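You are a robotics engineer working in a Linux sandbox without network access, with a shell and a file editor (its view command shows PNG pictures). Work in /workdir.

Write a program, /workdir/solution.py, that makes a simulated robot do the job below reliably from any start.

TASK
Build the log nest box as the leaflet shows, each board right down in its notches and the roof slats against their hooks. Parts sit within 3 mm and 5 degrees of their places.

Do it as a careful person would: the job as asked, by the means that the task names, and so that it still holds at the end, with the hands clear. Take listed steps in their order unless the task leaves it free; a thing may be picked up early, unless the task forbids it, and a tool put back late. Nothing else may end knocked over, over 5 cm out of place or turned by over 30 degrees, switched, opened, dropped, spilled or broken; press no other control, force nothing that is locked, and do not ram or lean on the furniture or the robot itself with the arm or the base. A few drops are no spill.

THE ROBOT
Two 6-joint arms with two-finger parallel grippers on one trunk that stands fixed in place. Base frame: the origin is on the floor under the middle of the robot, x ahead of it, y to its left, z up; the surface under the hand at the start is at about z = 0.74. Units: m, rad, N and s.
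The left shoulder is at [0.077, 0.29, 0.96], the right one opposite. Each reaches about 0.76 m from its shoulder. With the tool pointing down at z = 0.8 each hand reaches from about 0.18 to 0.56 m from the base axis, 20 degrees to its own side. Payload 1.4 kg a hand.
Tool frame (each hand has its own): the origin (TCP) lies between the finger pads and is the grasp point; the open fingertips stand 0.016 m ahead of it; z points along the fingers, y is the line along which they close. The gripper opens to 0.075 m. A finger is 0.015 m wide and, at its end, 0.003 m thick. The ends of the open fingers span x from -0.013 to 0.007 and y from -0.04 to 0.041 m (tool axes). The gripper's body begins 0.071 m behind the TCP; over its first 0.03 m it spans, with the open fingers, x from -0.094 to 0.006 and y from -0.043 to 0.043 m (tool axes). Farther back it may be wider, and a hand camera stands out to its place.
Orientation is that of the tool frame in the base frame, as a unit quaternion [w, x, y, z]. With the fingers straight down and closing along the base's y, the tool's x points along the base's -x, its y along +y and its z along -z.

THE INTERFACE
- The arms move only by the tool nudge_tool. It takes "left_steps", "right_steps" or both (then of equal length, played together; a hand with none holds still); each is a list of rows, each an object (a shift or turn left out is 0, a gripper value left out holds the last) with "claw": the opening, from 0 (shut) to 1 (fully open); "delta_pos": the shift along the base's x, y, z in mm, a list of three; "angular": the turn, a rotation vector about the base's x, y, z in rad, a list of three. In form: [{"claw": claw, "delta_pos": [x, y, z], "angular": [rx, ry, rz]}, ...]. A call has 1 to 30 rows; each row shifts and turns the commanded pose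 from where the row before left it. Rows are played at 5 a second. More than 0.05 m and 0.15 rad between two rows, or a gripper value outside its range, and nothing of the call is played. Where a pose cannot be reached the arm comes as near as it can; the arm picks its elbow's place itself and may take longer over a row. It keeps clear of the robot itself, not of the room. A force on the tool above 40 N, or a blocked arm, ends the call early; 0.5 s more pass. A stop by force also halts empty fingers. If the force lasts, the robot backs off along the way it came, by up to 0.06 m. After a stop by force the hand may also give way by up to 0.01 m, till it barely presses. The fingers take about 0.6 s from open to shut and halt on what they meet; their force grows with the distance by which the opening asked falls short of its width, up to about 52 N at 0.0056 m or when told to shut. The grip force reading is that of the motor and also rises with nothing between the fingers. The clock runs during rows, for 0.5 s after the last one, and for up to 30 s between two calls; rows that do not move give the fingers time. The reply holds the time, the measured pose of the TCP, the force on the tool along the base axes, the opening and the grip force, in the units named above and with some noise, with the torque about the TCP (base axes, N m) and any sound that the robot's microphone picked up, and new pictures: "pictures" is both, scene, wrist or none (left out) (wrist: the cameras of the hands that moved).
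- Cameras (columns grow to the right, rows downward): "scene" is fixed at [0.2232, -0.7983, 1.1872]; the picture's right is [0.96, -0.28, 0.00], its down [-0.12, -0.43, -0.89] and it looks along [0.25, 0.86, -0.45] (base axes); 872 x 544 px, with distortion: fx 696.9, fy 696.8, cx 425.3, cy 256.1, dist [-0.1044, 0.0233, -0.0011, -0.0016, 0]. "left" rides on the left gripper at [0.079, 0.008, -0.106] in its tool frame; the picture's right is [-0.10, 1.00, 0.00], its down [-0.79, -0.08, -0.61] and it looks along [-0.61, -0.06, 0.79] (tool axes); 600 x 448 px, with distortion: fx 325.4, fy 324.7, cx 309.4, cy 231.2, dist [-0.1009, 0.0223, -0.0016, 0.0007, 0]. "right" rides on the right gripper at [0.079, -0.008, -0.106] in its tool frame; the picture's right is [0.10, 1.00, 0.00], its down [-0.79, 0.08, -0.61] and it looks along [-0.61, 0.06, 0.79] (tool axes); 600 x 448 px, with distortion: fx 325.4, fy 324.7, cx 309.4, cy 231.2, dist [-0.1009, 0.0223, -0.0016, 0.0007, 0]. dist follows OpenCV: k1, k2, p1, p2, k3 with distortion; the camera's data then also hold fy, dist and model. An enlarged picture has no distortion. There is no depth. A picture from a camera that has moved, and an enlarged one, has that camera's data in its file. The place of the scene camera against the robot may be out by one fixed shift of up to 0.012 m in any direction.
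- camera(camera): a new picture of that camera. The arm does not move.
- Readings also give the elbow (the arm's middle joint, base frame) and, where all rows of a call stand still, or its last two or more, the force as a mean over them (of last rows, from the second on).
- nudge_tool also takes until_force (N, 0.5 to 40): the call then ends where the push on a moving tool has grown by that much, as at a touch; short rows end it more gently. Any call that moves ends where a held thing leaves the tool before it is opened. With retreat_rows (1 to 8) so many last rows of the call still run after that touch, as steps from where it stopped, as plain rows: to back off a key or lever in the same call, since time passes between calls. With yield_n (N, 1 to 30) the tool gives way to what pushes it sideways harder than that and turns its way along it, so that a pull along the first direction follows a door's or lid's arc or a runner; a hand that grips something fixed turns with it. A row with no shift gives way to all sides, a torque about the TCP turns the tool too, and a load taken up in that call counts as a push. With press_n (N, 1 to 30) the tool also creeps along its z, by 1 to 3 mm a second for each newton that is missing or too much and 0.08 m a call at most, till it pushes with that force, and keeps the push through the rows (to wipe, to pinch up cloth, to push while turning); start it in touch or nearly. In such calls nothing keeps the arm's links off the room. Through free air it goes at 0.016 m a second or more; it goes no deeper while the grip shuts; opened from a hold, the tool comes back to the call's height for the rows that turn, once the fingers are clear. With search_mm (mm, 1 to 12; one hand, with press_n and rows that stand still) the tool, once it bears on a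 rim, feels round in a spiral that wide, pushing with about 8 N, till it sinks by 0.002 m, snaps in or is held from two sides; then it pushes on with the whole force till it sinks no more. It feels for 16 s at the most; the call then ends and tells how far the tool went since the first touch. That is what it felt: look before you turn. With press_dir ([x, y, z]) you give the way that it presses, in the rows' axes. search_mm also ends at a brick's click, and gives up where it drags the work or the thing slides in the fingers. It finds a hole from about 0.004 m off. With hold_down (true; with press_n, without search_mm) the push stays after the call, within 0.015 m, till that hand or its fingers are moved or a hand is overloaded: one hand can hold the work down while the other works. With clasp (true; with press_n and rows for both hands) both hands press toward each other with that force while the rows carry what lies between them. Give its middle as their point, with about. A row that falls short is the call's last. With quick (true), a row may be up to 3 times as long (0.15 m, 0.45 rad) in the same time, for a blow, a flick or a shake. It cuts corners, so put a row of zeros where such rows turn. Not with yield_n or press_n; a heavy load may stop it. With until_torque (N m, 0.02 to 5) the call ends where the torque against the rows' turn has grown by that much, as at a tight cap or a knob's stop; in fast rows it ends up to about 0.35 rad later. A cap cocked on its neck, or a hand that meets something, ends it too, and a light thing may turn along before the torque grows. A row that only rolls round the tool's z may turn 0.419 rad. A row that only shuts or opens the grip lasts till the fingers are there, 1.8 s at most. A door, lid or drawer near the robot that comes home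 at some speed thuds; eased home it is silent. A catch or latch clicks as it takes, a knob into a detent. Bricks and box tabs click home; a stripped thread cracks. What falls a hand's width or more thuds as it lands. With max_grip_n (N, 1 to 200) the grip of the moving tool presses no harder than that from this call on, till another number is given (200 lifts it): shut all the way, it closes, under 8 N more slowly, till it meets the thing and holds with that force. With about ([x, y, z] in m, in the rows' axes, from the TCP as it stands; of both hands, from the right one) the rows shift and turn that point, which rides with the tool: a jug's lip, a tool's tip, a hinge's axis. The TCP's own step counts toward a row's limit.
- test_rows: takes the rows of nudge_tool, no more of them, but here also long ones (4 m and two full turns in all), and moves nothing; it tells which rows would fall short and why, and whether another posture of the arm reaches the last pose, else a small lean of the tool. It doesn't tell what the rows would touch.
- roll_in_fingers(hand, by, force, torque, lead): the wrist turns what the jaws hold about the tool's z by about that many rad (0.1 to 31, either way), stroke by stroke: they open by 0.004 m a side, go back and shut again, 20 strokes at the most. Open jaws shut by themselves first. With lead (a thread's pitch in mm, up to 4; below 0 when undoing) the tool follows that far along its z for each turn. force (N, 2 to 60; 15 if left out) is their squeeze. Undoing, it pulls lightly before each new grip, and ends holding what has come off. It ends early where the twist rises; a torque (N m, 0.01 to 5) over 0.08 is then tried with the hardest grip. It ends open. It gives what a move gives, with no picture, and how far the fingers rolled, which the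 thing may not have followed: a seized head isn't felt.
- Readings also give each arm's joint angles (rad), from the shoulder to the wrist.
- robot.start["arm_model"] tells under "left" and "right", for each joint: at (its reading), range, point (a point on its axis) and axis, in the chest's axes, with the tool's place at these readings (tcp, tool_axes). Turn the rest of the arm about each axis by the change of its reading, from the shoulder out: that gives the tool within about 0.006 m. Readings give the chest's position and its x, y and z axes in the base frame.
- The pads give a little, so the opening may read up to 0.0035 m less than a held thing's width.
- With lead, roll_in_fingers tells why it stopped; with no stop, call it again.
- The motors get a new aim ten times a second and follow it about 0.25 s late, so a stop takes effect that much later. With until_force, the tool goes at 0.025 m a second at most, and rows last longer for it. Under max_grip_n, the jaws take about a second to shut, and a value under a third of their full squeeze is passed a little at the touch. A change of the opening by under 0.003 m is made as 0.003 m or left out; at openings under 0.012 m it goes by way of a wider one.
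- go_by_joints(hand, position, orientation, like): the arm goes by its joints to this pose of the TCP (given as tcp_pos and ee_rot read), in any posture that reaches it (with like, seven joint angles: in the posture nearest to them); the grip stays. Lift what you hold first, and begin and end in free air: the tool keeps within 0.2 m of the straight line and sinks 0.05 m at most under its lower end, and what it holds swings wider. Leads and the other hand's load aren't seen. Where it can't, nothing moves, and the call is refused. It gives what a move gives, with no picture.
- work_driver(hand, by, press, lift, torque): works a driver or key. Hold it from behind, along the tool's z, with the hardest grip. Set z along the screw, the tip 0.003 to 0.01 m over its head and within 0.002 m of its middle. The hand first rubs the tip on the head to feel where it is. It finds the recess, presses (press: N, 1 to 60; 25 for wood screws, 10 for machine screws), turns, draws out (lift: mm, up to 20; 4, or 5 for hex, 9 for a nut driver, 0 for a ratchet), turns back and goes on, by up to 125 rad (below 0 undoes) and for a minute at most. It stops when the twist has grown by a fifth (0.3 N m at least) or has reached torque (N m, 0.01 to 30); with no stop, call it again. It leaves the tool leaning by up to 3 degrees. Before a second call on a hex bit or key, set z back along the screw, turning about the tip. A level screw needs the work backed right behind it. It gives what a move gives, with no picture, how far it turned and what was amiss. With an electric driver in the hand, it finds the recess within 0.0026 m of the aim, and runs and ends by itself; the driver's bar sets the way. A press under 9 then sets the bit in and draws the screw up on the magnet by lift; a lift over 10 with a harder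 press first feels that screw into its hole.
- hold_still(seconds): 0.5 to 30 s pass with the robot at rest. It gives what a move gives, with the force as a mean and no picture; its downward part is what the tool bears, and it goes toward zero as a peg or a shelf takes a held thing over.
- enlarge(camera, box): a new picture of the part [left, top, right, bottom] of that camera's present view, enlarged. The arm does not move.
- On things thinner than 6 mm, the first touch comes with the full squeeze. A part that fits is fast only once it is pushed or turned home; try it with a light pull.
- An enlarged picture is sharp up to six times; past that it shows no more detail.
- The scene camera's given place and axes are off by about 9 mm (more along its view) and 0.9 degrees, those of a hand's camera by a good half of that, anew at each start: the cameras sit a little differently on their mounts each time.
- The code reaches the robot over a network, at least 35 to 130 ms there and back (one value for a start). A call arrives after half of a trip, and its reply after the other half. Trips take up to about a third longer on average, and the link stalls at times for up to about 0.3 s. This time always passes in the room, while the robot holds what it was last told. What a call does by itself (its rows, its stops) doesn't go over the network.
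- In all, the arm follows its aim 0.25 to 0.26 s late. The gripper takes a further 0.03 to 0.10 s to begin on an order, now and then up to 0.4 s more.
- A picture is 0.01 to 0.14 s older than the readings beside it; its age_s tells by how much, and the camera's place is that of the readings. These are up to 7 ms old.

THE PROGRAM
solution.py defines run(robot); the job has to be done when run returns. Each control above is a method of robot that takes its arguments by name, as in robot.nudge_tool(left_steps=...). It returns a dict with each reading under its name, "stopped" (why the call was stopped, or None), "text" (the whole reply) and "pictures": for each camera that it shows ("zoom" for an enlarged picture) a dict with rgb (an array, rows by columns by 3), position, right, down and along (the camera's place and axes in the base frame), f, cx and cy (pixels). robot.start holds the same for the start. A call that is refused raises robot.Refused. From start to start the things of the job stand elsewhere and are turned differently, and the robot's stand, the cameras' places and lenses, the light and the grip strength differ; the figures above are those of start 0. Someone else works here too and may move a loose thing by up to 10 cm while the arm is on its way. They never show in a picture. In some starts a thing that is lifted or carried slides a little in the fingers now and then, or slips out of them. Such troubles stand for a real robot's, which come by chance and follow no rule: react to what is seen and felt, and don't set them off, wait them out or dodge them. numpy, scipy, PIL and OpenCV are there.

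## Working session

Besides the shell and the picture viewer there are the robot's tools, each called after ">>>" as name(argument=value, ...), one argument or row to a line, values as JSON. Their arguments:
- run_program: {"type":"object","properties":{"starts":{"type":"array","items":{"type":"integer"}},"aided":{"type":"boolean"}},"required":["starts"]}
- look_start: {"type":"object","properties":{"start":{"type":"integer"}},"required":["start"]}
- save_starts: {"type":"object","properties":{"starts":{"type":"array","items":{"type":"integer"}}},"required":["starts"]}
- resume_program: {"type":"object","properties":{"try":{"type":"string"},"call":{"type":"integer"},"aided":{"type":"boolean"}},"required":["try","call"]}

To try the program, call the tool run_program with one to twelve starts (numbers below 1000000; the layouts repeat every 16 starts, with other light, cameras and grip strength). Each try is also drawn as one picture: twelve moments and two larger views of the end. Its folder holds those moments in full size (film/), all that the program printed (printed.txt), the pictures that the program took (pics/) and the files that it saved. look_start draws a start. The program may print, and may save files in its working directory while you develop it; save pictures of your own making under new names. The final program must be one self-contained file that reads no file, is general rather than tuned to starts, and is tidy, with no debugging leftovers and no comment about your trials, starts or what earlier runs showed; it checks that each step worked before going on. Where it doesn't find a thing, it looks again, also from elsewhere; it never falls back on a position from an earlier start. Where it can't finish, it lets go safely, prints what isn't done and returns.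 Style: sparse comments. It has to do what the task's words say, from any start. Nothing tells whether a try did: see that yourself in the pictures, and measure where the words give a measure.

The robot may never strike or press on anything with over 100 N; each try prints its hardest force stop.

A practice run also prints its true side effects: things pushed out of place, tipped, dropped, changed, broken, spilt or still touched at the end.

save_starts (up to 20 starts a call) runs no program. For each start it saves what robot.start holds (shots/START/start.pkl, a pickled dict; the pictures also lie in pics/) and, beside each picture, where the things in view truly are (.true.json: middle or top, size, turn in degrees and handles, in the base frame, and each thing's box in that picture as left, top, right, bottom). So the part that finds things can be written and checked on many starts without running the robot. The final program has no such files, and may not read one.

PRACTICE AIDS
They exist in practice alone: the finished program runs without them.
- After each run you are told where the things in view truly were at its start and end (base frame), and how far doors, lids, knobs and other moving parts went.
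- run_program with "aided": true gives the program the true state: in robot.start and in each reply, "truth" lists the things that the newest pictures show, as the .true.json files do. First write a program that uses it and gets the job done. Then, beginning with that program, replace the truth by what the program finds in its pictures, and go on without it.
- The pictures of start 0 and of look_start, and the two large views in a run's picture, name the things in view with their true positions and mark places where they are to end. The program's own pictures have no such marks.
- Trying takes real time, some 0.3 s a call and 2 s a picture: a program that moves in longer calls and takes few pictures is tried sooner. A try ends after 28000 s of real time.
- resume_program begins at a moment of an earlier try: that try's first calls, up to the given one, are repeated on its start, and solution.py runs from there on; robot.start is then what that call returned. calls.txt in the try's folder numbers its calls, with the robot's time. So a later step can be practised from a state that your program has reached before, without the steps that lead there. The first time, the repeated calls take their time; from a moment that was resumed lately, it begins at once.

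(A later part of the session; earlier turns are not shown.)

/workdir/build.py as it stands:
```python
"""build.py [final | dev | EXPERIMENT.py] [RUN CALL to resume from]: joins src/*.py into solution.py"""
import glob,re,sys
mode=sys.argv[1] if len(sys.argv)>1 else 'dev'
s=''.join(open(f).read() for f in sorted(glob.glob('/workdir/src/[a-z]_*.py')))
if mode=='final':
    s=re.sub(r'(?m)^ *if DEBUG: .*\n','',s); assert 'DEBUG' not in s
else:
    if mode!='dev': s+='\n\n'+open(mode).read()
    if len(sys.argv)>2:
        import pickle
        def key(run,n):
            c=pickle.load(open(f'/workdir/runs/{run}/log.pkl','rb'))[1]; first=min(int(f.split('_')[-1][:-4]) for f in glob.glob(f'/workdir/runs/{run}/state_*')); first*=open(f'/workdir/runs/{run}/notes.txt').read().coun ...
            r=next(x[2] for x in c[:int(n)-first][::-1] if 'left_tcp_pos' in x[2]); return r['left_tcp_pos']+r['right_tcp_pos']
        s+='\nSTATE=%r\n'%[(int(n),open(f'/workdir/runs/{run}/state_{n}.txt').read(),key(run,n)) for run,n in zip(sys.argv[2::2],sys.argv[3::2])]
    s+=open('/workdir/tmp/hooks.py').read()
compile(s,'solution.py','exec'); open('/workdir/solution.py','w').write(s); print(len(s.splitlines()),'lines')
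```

View /workdir/tmp/a.png

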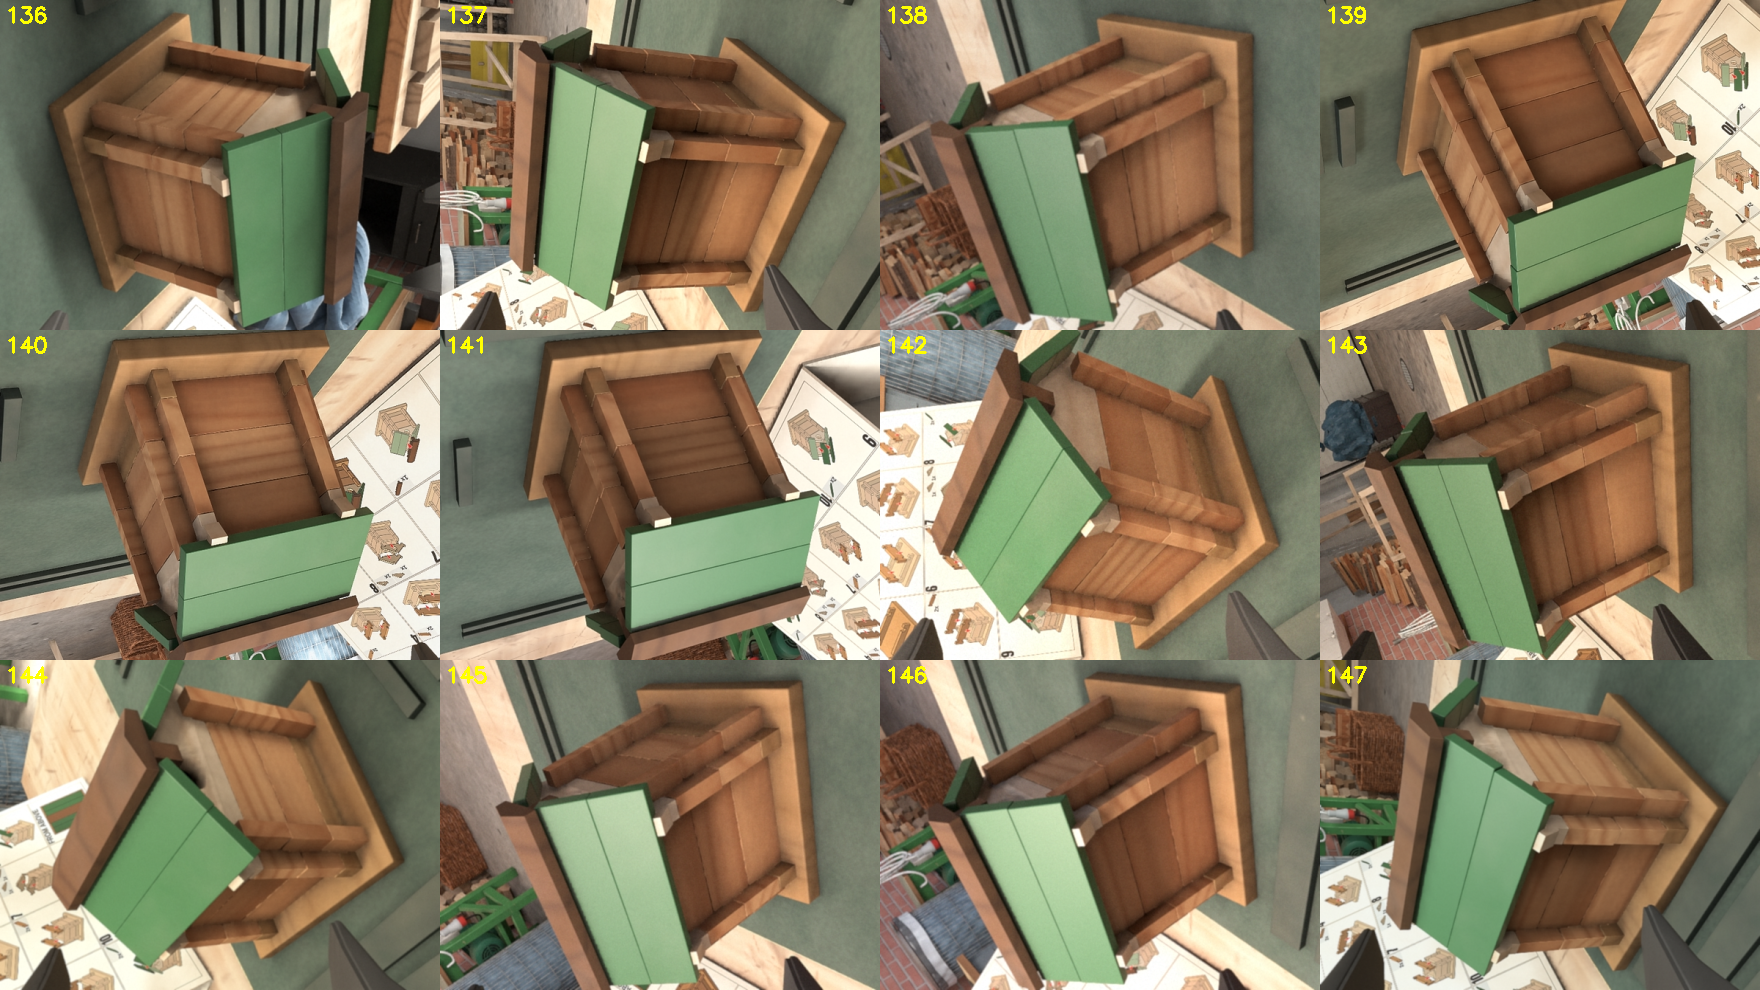

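```bash
cd /workdir && python build.py final && wc solution.py && sed -n 1,560p solution.py
```

```text
2395 lines
  2395  15263 123757 solution.py
import collections
import contextlib
import functools
import itertools
import math

import cv2
import numpy as np
from scipy.linalg import block_diag
from scipy.optimize import linear_sum_assignment
from scipy.sparse.csgraph import shortest_path
from scipy.spatial import ConvexHull
from scipy.spatial.transform import Rotation

MM = 1e-3
DEG = math.pi / 180
X, Y, Z = np.eye(3)
MAT = 0.75
RANDOM = np.random.default_rng(0)


# ---------------------------------------------------------------- rigid motions

def pose(p=(0, 0, 0), R=np.eye(3)):
    T = np.zeros(np.shape(p)[:-1] + (4, 4))
    T[..., :3, :3], T[..., :3, 3], T[..., 3, 3] = R, p, 1
    return T


def shift(x=0.0, y=0.0, z=0.0):
    return pose((x, y, z))


def turn(vector):
    return pose(R=cv2.Rodrigues(np.asarray(vector, float))[0])


def inv(T):
    return pose(-T[:3, :3].T @ T[:3, 3], T[:3, :3].T)


def apply(T, points):
    return np.asarray(points) @ T[:3, :3].T + T[:3, 3]


def rotvec(R):
    return Rotation.from_matrix(R[:3, :3]).as_rotvec()


def nudged(T, d):
    """T shifted by d[:3] and turned about its own origin by d[3:], both in base axes."""
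    return pose(T[:3, 3] + d[:3], turn(d[3:])[:3, :3] @ T[:3, :3])


def difference(A, B):
    """The d for which nudged(B, d) is A."""
    return np.r_[A[:3, 3] - B[:3, 3], rotvec(A[:3, :3] @ B[:3, :3].T)]


def between(A, B, count):
    d = difference(B, A)
    return [nudged(A, d * k / count) for k in range(1, count + 1)]


def norm(v):
    return float(np.linalg.norm(v))


def heading(T):
    return math.atan2(T[1, 0], T[0, 0])


def level(x, y, z, yaw):
    return shift(x, y, z) @ turn(Z * yaw)


def sites_on_mat(xs, ys, degrees):
    x, y, yaw = np.reshape(np.meshgrid(xs, ys, degrees, indexing="ij"), (3, -1))
    return pose(np.c_[x, y, np.full(len(x), MAT)], Rotation.from_rotvec(np.outer(yaw * DEG, Z)).as_matrix())


def scatter(mm, degrees, T=np.eye(4)):
    """The covariance of a pose known to so many millimetres and degrees: one number each, or three in the axes of T."""
    return spun(T) @ np.diag(np.r_[np.full(3, MM) * mm, np.full(3, DEG) * degrees] ** 2) @ spun(T).T


def carry(lever):
    """Turns a small motion of a body at one point into its motion at another."""
    C = np.eye(6)
    C[:3, 3:] = np.cross(lever, np.eye(3))
    return C


def spun(T):
    return np.kron(np.eye(2), T[:3, :3])


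DOWN = pose(R=np.diag([-1.0, 1.0, -1.0]))


# ---------------------------------------------------------------- arm kinematics

class Chain:
    """Forward and inverse kinematics of one arm, from the model that the robot reports."""
    JOINTS = [0, 1, 3, 4, 5, 6]

    def __init__(self, model, chest):
        at, point, axis, limits = (np.array(model[k], float)[self.JOINTS] for k in ("at", "point", "axis", "range"))
        axis /= np.linalg.norm(axis, axis=1, keepdims=True)
        self.low, self.high = limits.T
        self.point, self.axis = np.zeros((6, 3)), np.zeros((6, 3))
        T = pose(chest)
        for j in range(6):
            self.point[j], self.axis[j] = apply(T, point[j]), np.round(T[:3, :3] @ axis[j])
            T = T @ pose(point[j]) @ turn(-at[j] * axis[j]) @ pose(-point[j])
        self.twists = np.array([pose(np.cross(p, a), np.cross(np.eye(3), a)) for p, a in zip(self.point, self.axis)])
        self.twists[:, 3, 3] = 0
        self.tool = T @ pose(model["tcp"], np.array(model["tool_axes"]).T)
        self.tool[:3, :3] = np.round(self.tool[:3, :3])
        self.wrist = np.array([self.point[5, 0], *self.point[4, 1:]])
        self.wrist_in_tool = apply(inv(self.tool), self.wrist)
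        self.links = [(b - a)[[0, 2]] for a, b in zip(self.point[1:4], [*self.point[2:4], self.wrist])]

    def stages(self, q):
        q = np.asarray(q)[..., None, None]
        steps = np.eye(4) + np.sin(q) * self.twists + (1 - np.cos(q)) * (self.twists @ self.twists)
        return np.array(list(itertools.accumulate(np.moveaxis(steps, -3, 0), np.matmul)))

    def forward(self, q):
        """The tool's pose for any array of joint angles."""
        return self.stages(q)[-1] @ self.tool

    def frames(self, q):
        """The tool's pose, and a point and the axis of every joint."""
        stages = self.stages(q)
        points, axes = np.einsum("jab,kjb->kja", stages[:, :3, :3], [self.point, self.axis])
        return stages[-1] @ self.tool, points + stages[:, :3, 3], axes

    def solve(self, T):
        """Elbow-up joint angles for any array of tool poses, and the reach (m) that each leaves to spare."""
        R = T[..., :3, :3]
        w = T[..., :3, 3] + R @ self.wrist_in_tool - self.point[0]
        swing = np.arctan2(w[..., 1], w[..., 0])
        out = np.cos(swing)[..., None] * R[..., 0, :] + np.sin(swing)[..., None] * R[..., 1, :]
        side = np.cos(swing)[..., None] * R[..., 1, :] - np.sin(swing)[..., None] * R[..., 0, :]
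        sign = self.tool[1, 2]
        q5 = np.arccos(np.clip(side[..., 2] * sign, -1, 1))
        pitch = np.arctan2(out[..., 2], R[..., 2, 2]) % (2 * math.pi)
        q6 = np.arctan2(side[..., 0], side[..., 1]) * self.axis[5, 1] * sign
        (a, b, c), tilt = [norm(v) for v in self.links], [math.atan2(*v) for v in self.links]
        r = np.hypot(w[..., 0], w[..., 1]) - (self.point[1, 0] - self.point[0, 0]) - c * np.sin(pitch + tilt[2])
        h = w[..., 2] - (self.point[1, 2] - self.point[0, 2]) - c * np.cos(pitch + tilt[2])
        bend = np.arccos(np.clip((r * r + h * h - a * a - b * b) / (2 * a * b), -1, 1))
        q2 = np.arctan2(r, h) - np.arctan2(b * np.sin(bend), a + b * np.cos(bend)) - tilt[0]
        q3 = bend + tilt[0] - tilt[1]
        q = np.stack([swing * self.axis[0, 2], q2, q3, pitch - q2 - q3, q5, q6], -1)
        return q, a + b - np.hypot(r, h)

    def inverse(self, T):
        return self.solve(T)[0]

    def limited(self, T):
        """Joint angles for any array of tool poses, kept within their ranges."""
        return np.clip(self.inverse(T), self.low + 0.01, self.high - 0.01)

    def feasible(self, T):
        """The poses themselves where the joints can take them; else poses at their places, turned as little as need be."""
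        near = T
        for _ in range(6):
            near = self.forward(self.limited(pose(T[..., :3, 3], near[..., :3, :3])))
        return near

    def forearm(self, T):
        """Points along the forearm, from the elbow to the wrist, for an array of tool poses."""
        q = self.inverse(T)
        points = [self.point[1] - self.point[0]]
        for (out, up), angle in zip(self.links, np.cumsum(q[..., 1:4], -1).T):
            c, s = np.cos(angle), np.sin(angle)
            points.append(points[-1] + np.stack([out * c + up * s, 0 * c, up * c - out * s], -1))
        points = np.concatenate([np.linspace(points[1], points[2], 6), points[3][None]])
        swing = q[..., 0] * self.axis[0, 2]
        return self.point[0] + np.stack([points[..., 0] * np.cos(swing), points[..., 0] * np.sin(swing), points[..., 2]], -1)


# ---------------------------------------------------------------- shapes of the parts and the hand (mm)

# Shades are ranges of log brightness, red over green and green over blue, all against the mat's.
SHADE = np.array([[1 / 3, 1, 0], [1 / 3, -1, 1], [1 / 3, 0, -1]])
GREY, BARE = ((-0.9, -0.1), (0.08, 0.16), (-0.12, -0.04)), ((-0.3, 0.3), (0, 0), (0, 0))


def alike(tone, shades):
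    shade = tone @ SHADE
    return np.all((shade > shades[..., 0]) & (shade < shades[..., 1]), -1)


class Shape:
    """A union of convex pieces with their shades, the edges that a camera can see on it, and the ways in which it can lie."""

    def __init__(self, name, shades, pieces, edges=(), rests=(), count=1):
        self.name, self.count, self.shades = name, count, np.broadcast_to(shades, (len(pieces), 3, 2))
        self.edges = np.array(edges, float).reshape(-1, 2, 3) * MM
        hulls = [np.unique(np.round(ConvexHull(np.array(p, float) * MM).equations, 7), axis=0) for p in pieces]
        most = max(len(h) for h in hulls)
        self.planes = np.array([np.vstack([h] + [h[:1]] * (most - len(h))) for h in hulls])
        self.pieces = [np.array(p, float) * MM for p in pieces]
        self.corners = np.unique(np.vstack(self.pieces), axis=0)
        self.low, self.high = self.corners.min(0), self.corners.max(0)
        self.twins = np.array([np.eye(4), turn(Z * math.pi)])
        rolls = [turn(X * a * DEG) for a in rests]
        self.rests = [shift(z=-apply(R, self.corners)[:, 2].min()) @ R for R in rolls]

    def skin(self):
        """Points all over the shape, about 12 mm apart."""
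        lines = [np.linspace(a, b, int(norm(b - a) / 0.004) + 2)
                 for piece in self.pieces for a, b in itertools.combinations(piece, 2)]
        points = np.vstack([self.corners] + lines)
        first = np.unique(np.floor(points / 0.012), axis=0, return_index=True)[1]
        return points[np.union1d(first, np.arange(len(self.corners)))]

    def rim(self):
        """The edges, cut into stretches of up to 14 mm."""
        cuts = [np.linspace(a, b, int(norm(b - a) / 0.014) + 2) for a, b in self.edges if norm(b - a) > 0.006]
        return np.vstack([np.stack([c[:-1], c[1:]], 1) for c in cuts])

    def core(self):
        return np.vstack([p.mean(0) + k * (p - p.mean(0)) for p in self.pieces for k in (0.2, 0.45, 0.7)])

    def settled(self, T):
        """The pose nearest to T in which the shape lies flat on the mat."""
        lie = max((rest @ twin for rest in self.rests for twin in self.twins), key=lambda lie: (T @ inv(lie))[2, 2])
        return level(*T[:2, 3], MAT, heading(T @ inv(lie))) @ lie

    def distance(self, points):
        """A lower bound of each point's distance from the shape; negative inside."""
        return (self.planes[..., :3] @ points.T + self.planes[..., 3:]).max(1).min(0)


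def extrude(profile, axis, a, b):
    return [np.insert(np.array(p, float), axis, w) for w in (a, b) for p in profile]


def outline(profile, axis, a, b):
    v, n = extrude(profile, axis, a, b), len(profile)
    return [(v[k + i], v[k + (i + 1) % n]) for k in (0, n) for i in range(n)] + [(v[i], v[n + i]) for i in range(n)]


def rect(u0, u1, v0, v1):
    return [(u0, v0), (u1, v0), (u1, v1), (u0, v1)]


def mirrored(half):
    return half + [(-u, v) for u, v in reversed(half)]


def notch(z, inward, depth=10):
    """The profile of one notch in an edge at height z, from the middle of the board outward."""
    return [(44, z), (45.5, z + 1.5 * inward), (45.5, z + depth * inward),
            (58.5, z + depth * inward), (58.5, z + 1.5 * inward), (60, z)]


def log_pieces(z0, z1, web0, web1, y):
    spans = [(-45.5, 45.5, z0, z1), (58.5, 72, z0, z1), (-72, -58.5, z0, z1), (-72, 72, web0, web1)]
    return [extrude(rect(*s), 1, y - 6, y + 6) for s in spans]


def make_board():
    h = 19.8
    profile = mirrored(notch(-h, 1) + [(72, -h), (72, h)] + notch(h, -1)[::-1])
    pieces = log_pieces(-h, h, 10 - h, h - 10, 0)
    board = Shape("wall board", ((-0.8, 0.9), (0.125, 0.48), (0.06, 0.24)), pieces, outline(profile, 1, -6, 6), (0, 90), 10)
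    board.twins = np.vstack([board.twins, board.twins @ turn(X * math.pi)])
    return board


def make_floor():
    plate, sill = rect(-81.7, 81.7, -81.7, 81.7), mirrored([(72, 15), (72, 35)] + notch(35, -1)[::-1])
    pieces, edges = [extrude(plate, 2, 0, 15)], outline(plate, 2, 0, 15)
    for y in (-52, 52):
        pieces += log_pieces(15, 35, 15, 25, y)
        edges += outline(sill, 1, y - 6, y + 6)
    return Shape("floor", ((-0.6, 0.7), (0.23, 0.41), (0.13, 0.27)), pieces, edges, (0,))


def make_gable():
    hook = [(72, 8), (74.2, 8), (80.5, 20.5), (76.6, 23.4), (72, 17)]
    profile = mirrored(notch(0, 1) + [(72, 0)] + hook + [(6.5, 62.8), (6.5, 52.8)])
    halves = [[(6.5, 10), (72, 10), (72, 17), (6.5, 62.8)], hook, rect(58.5, 72, 0, 10)]
    flats = halves + [[(-u, v) for u, v in p] for p in halves] + [rect(-45.5, 45.5, 0, 10), rect(-6.5, 6.5, 10, 52.8)]
    pieces = [extrude(p, 1, -6, 6) for p in flats]
    return Shape("gable", ((-0.3, 1.1), (0.03, 0.26), (-0.16, 0.09)), pieces, outline(profile, 1, -6, 6), (0, 90), 2)


def make_slat():
    plate, batten = rect(-76, 76, -19, 19), rect(-43.5, 43.5, -11, 11)
    pieces = [extrude(plate, 2, 0, 9.4), extrude(batten, 2, -4, 0)]
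    shades = ((-0.8, 0.6), (-0.33, -0.015), (0.035, 0.27)), ((-0.4, 1.1), (0.08, 0.35), (-0.06, 0.19))
    return Shape("roof slat", shades, pieces, outline(plate, 2, 0, 9.4) + outline(batten, 2, -4, 0), (0, 90, 180), 4)


def make_ridge():
    cap, keel = [(-21, 24.6), (21, 24.6), (21, 33.2), (0, 40.6), (-21, 33.2)], mirrored(notch(0, 1, 8) + [(72, 0), (72, 24.6)])
    pieces = [extrude(cap, 0, -78, 78)] + log_pieces(0, 24.6, 8, 24.6, 0)
    edges = outline(cap, 0, -78, 78) + outline(keel, 1, -6, 6)
    return Shape("ridge", ((-1.0, 0.35), (0.2, 0.39), (0.01, 0.125)), pieces, edges, (0, 58.6, 160.6))


@functools.lru_cache(None)
def make_hand(gap):
    """The gripper in its tool frame, open by gap. A finger's sections are (z, back, inner face, outer face)."""
    sections = [(16, -3.8, 0, 2.6), (9, -11.1, 0, 3.9), (-11, -28.6, 0.7, 7.4), (-48, -62.1, 3.2, 22.8), (-62, -72, 3.5, 25)]
    pieces, edges = [], []
    for side in (-1, 1):
        rings = [[(x, side * (gap / 2 + y), z) for x, y in rect(back, 6.7, inner, outer)]
                 for z, back, inner, outer in sections]
        pieces += [a + b for a, b in zip(rings, rings[1:])]
        edges += [(a[k], b[k]) for a, b in zip(rings, rings[1:4]) for k in range(3)] + [rings[0][1:3]]
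    wide = max(gap / 2 + 25, 45)
    pieces += [extrude(rect(-94, 6.7, -wide, wide), 2, -100, -62), extrude(rect(-85, 0, -40, 40), 2, -210, -100),
               extrude(rect(52, 108, -30, 30), 2, -145, -92)]
    return Shape("hand", GREY, pieces, edges)


def make_solid(name, *boxes):
    return Shape(name, GREY, [extrude(rect(*box[:4]), 2, *box[4:]) for box in boxes])


LIMB = make_solid("limb", (-38, 38, -38, 38, -38, 38))
HOUSE = make_solid("house", (-82, 82, -82, 82, -95, 20), (-20, 20, -78, 78, 20, 105))
TRUNK = make_solid("trunk", (-200, 160, -480, 480, 600, 868), (0, 118, 240, 360, 868, 1000), (0, 118, -360, -240, 868, 1000))
BOARD, FLOOR, GABLE, SLAT, RIDGE = KIT = make_board(), make_floor(), make_gable(), make_slat(), make_ridge()


class Body:
    """A shape at a pose, perhaps riding on a parent."""

    def __init__(self, shape, T, parent=None):
        self.shape, self.T, self.parent = shape, T, parent
        self.trust, self.doubts, self.taps, self.slot = 0.0, 0, 0, None
        self.local = inv(parent.T) @ T if parent else T

    def levers(self):
        return spun(self.parent.T) if self.parent else np.eye(6)

    def correct(self, d):
        self.local = nudged(self.local, d)

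    def refresh(self):
        self.T = self.parent.T @ self.local if self.parent else self.local


def lowest(shape, poses):
    return (poses[..., 2, :3] @ shape.corners.T).min(-1) + poses[..., 2, 3]


def clearance(shape, poses, bodies):
    """For each pose of a shape, how far it stays from the bodies (0.03 m at most)."""
    poses = np.asarray(poses)
    room = np.full(len(poses), 0.03)
    reach = np.linalg.norm(shape.corners, axis=1).max() + 0.03
    for body in bodies:
        box, local = body.shape, inv(body.T) @ poses
        close = np.flatnonzero(np.maximum(box.low - local[:, :3, 3], local[:, :3, 3] - box.high).max(1) < reach)
        points = shape.skin @ local[close, :3, :3].transpose(0, 2, 1) + local[close, None, :3, 3]
        near = np.nonzero(np.all((points > box.low - 0.03) & (points < box.high + 0.03), 2))
        np.minimum.at(room, close[near[0]], box.distance(points[near]))
    return room


def overlap(a, b):
    """Whether two bodies take up the same room."""
    if norm(a.T[:3, 3] - b.T[:3, 3]) > 0.2:
        return False
    inside = [np.mean(q.shape.distance(apply(inv(q.T) @ p.T, p.shape.core)) < 0) for p, q in ((a, b), (b, a))]
    return max(inside) > 0.08


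# ---------------------------------------------------------------- pictures and edge fitting

def camera_pose(picture):
    u, _, v = np.linalg.svd(np.array([picture["right"], picture["down"], picture["along"]]).T)
    return pose(picture["position"], u @ v)


class View:
    """An undistorted picture from a camera, with the hand that stands in its way."""

    def __init__(self, picture, camera, hand=None):
        self.rgb, self.camera, self.hand = picture["rgb"], camera, hand
        self.f, self.centre = picture["f"], np.array([picture["cx"], picture["cy"]])
        self.size = np.array(self.rgb.shape[1::-1])
        self.tone = np.log(cv2.GaussianBlur(self.rgb.astype(np.float32), (0, 0), 0.8) + 20)
        self.grid = np.mgrid[3:self.size[0]:6, 3:self.size[1]:6].reshape(2, -1).T.astype(float)

    def balance(self, mat, weight):
        """Makes the tones relative to the mat's shade. Refines that shade from this picture and returns it."""
        shades, rays = self.lookup(self.grid[None])[0] @ SHADE, self.rays(self.grid)
        hand, spots = cast(self.eye, rays, self.riders)[1] == 0, self.ground(rays)
        if mat is None:
            mat = np.r_[4.7, np.median(shades[hand], 0)[1:] - np.mean(GREY, 1)[1:]]
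        shades, found = shades[~hand & (np.abs(spots[:, :2] - [0.4, 0]) < [0.2, 0.4]).all(1)], mat
        for window in (0.05, 0.035) if weight else (0.07, 0.045, 0.035):
            alike = shades[np.all(np.abs(shades - found) < [0.7, window, window], 1)]
            found = np.median(alike, 0) if len(alike) > 60 else found
        mat = np.r_[found[0], (mat[1:] * weight + found[1:] * (len(alike) + 1)) / (weight + len(alike) + 1)]
        self.tone -= (mat @ np.linalg.inv(SHADE)).astype(np.float32)
        return mat, weight + len(alike)

    @property
    def eye(self):
        return self.camera.T[:3, 3]

    @property
    def riders(self):
        return [Body(self.hand, self.camera.T @ inv(self.camera.local))] if self.hand else []

    def project(self, points):
        c = (points - self.eye) @ self.camera.T[:3, :3]
        return c[..., :2] / np.maximum(c[..., 2:], 1e-3) * self.f + self.centre, c[..., 2]

    def rays(self, pixels):
        c = np.concatenate([(pixels - self.centre) / self.f, np.ones(pixels.shape[:-1] + (1,))], -1)
        return c @ self.camera.T[:3, :3].T

    def ground(self, rays, height=MAT):
        return self.eye + rays * (height - self.eye[2]) / np.minimum(rays[..., 2:], -1e-3)

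    def inside(self, pixels, margin=2):
        return np.all((pixels >= margin) & (pixels <= self.size - 1 - margin), -1)

    def frames(self, shape, T):
        return self.inside(self.project(apply(T, shape.corners))[0], -4).all()

    def lookup(self, pixels):
        p = pixels.astype(np.float32)
        return cv2.remap(self.tone, p[..., 0], p[..., 1], cv2.INTER_LINEAR, borderMode=cv2.BORDER_REPLICATE)

    def patches(self):
        """For each kind of part, a half-size map of where its shades are near."""
        maps = {s: alike(self.tone[::2, ::2, None], np.unique(s.shades, axis=0)).any(2) for s in KIT}
        return {s: cv2.dilate(maps[s].astype(np.uint8), np.ones((3, 3))) for s in KIT}

    def halved(self, points):
        at = (self.project(points)[0].clip(-9, 9999) * 0.5 + 0.25).astype(np.int32).clip(0, self.size // 2 - 1)
        return at[..., 1], at[..., 0]

    def edge_maps(self):
        """Half-size maps of edges in brightness and in hue, one for each of twelve directions."""
        small = cv2.resize(self.tone, None, fx=0.5, fy=0.5, interpolation=cv2.INTER_AREA)
        small, maps = cv2.GaussianBlur(small, (0, 0), 0.5), []
        for plane in (small.mean(2), 2 * (small[..., 0] - small[..., 1])):
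            gx, gy = (cv2.Sobel(plane, cv2.CV_32F, *d, scale=0.125) for d in ((1, 0), (0, 1)))
            size = np.hypot(gx, gy) + 1e-6
            for a in np.arange(12) * 30 * DEG:
                facing = np.clip((gx * math.cos(a) + gy * math.sin(a)) / size, 0, 1) ** 6
                maps.append(cv2.GaussianBlur(facing * size / (size + 0.06), (0, 0), 0.8))
        maps = np.array(maps)
        maps[:, [0, -1]] = maps[:, :, [0, -1]] = 0
        return maps

    def segments(self):
        """Straight edges in the picture, longest first."""
        planes = self.tone.mean(2) * 95 + 150, (self.tone[..., 0] - self.tone[..., 1]) * 200 + 100
        found = [cv2.createLineSegmentDetector().detect(p.clip(0, 255).astype(np.uint8))[0] for p in planes]
        ends = np.vstack([np.zeros((0, 1, 4))] + [f for f in found if f is not None]).reshape(-1, 2, 2)
        length = np.linalg.norm(ends[:, 1] - ends[:, 0], axis=1)
        order = np.argsort(-length)
        return ends[order[length[order] > 22]]


def cast(origin, rays, bodies):
    """For each ray: the depth of the first hit, the body's index (or -1), and the face's normal and shades."""
    depth, index = np.full(len(rays), np.inf), np.full(len(rays), -1)
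    normal, shades = np.tile(Z, (len(rays), 1)), np.tile(BARE, (len(rays), 1, 1))
    for k, body in enumerate(bodies):
        shape, R = body.shape, body.T[:3, :3]
        o, d = (origin - body.T[:3, 3]) @ R, rays @ R + 1e-12
        a, b = (shape.low - o) / d, (shape.high - o) / d
        near, far = np.minimum(a, b).max(1), np.maximum(a, b).min(1)
        some = np.flatnonzero((near < far) & (far > 0) & (near < depth))
        if not len(some):
            continue
        slope = (d[some] @ shape.planes[..., :3].reshape(-1, 3).T).reshape(len(some), *shape.planes.shape[:2]) + 1e-15
        t = -(shape.planes[..., :3] @ o + shape.planes[..., 3]) / slope
        entry = np.where(slope < 0, t, -np.inf)
        first = entry.max(2)
        first[(first > np.where(slope > 0, t, np.inf).min(2)) | (first < 0)] = np.inf
        piece, rows = first.argmin(1), np.arange(len(some))
        hit = first[rows, piece] < depth[some]
        face = entry[rows, piece].argmax(1)
        depth[some[hit]], index[some[hit]] = first[rows, piece][hit], k
        normal[some[hit]], shades[some[hit]] = shape.planes[piece[hit], face[hit], :3] @ R.T, shape.shades[piece[hit]]
    return depth, index, normal, shades


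def expected_tone(normal, shades):
    tones = np.c_[shades[:, 0, 1] - 0.3, shades[:, 1:].mean(2)] @ np.linalg.inv(SHADE)
    return tones + np.log(0.65 + 0.35 * np.clip(normal[:, 2:], -0.5, 1))


class Edges:
    """Points on the edges of some bodies that one view should show, each with the contrast to expect."""

    def __init__(self, view, targets, others=(), spacing=6.0):
        riders = view.riders
        bodies = targets + [b for b in others if b not in targets] + riders
        self.view, self.targets = view, targets
        owner, local, tangent = [], [], []
        for k, body in enumerate(targets):
            ends = body.shape.edges
            px, depth = view.project(apply(body.T, ends))
            counts = np.minimum(np.linalg.norm(px[:, 1] - px[:, 0], axis=1) / spacing + 0.4, 70).astype(int)
            counts[depth.min(1) < 0.01] = 0
            which = np.repeat(np.arange(len(ends)), counts)
            along = (np.arange(len(which)) - np.repeat(np.cumsum(counts) - counts, counts) + 0.5) / counts[which]
            step = ends[which, 1] - ends[which, 0]
            owner.append(np.full(len(which), k))
            local.append(ends[which, 0] + along[:, None] * step)
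            tangent.append(step / np.linalg.norm(step, axis=1, keepdims=True) @ body.T[:3, :3].T)
        self.owner, self.local, tangent = np.concatenate(owner), np.vstack(local), np.vstack(tangent)
        points = self.points()
        px, depth = view.project(points)
        along = view.project(points + tangent * 1e-4)[0] - px
        self.normal = along[:, ::-1] * [1, -1] / (np.linalg.norm(along, axis=1, keepdims=True) + 1e-12)
        keep = view.inside(px, 4)
        keep[keep] = cast(view.eye, view.rays(px[keep]), bodies)[0] > depth[keep] - 0.6 * MM
        self.keep(keep)
        px, n = px[keep], keep.sum()
        offsets = np.array([-3.0, -0.6, 0.6, 3.0])[:, None, None]
        _, index, *faces = cast(view.eye, view.rays(px + offsets * self.normal).reshape(-1, 3), bodies)
        tone, index = expected_tone(*faces).reshape(4, n, 3), index.reshape(4, n)
        self.contrast = tone[2] - tone[1]
        self.open = (index[1] < 0) != (index[2] < 0)
        clutter = np.maximum(np.linalg.norm(tone[0] - tone[1], axis=1), np.linalg.norm(tone[3] - tone[2], axis=1))
        size = np.linalg.norm(self.contrast, axis=1)
        racked = points[keep, 2] < MAT + 0.009
        self.weight = np.clip(size / 0.5, 0, 1) * np.where(clutter > 0.15, 0.4, 1.0) * np.where(racked, 0.3, 1.0)
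        self.keep((size > 0.1) & np.all(index < len(bodies) - len(riders), 0))

    def keep(self, mask):
        for name in ("owner", "local", "normal", "contrast", "open", "weight"):
            if hasattr(self, name):
                setattr(self, name, getattr(self, name)[mask])

    def points(self):
        T = np.array([b.T for b in self.targets])[self.owner]
        return np.einsum("nij,nj->ni", T[:, :3, :3], self.local) + T[:, :3, 3]

    def match(self, reach):
        """Finds up to three candidate places for each point along its normal, with their strengths."""
        self.found = self.strength = np.zeros((0, 3))
        if not len(self.owner):
            return
        px = self.view.project(self.points())[0]
```

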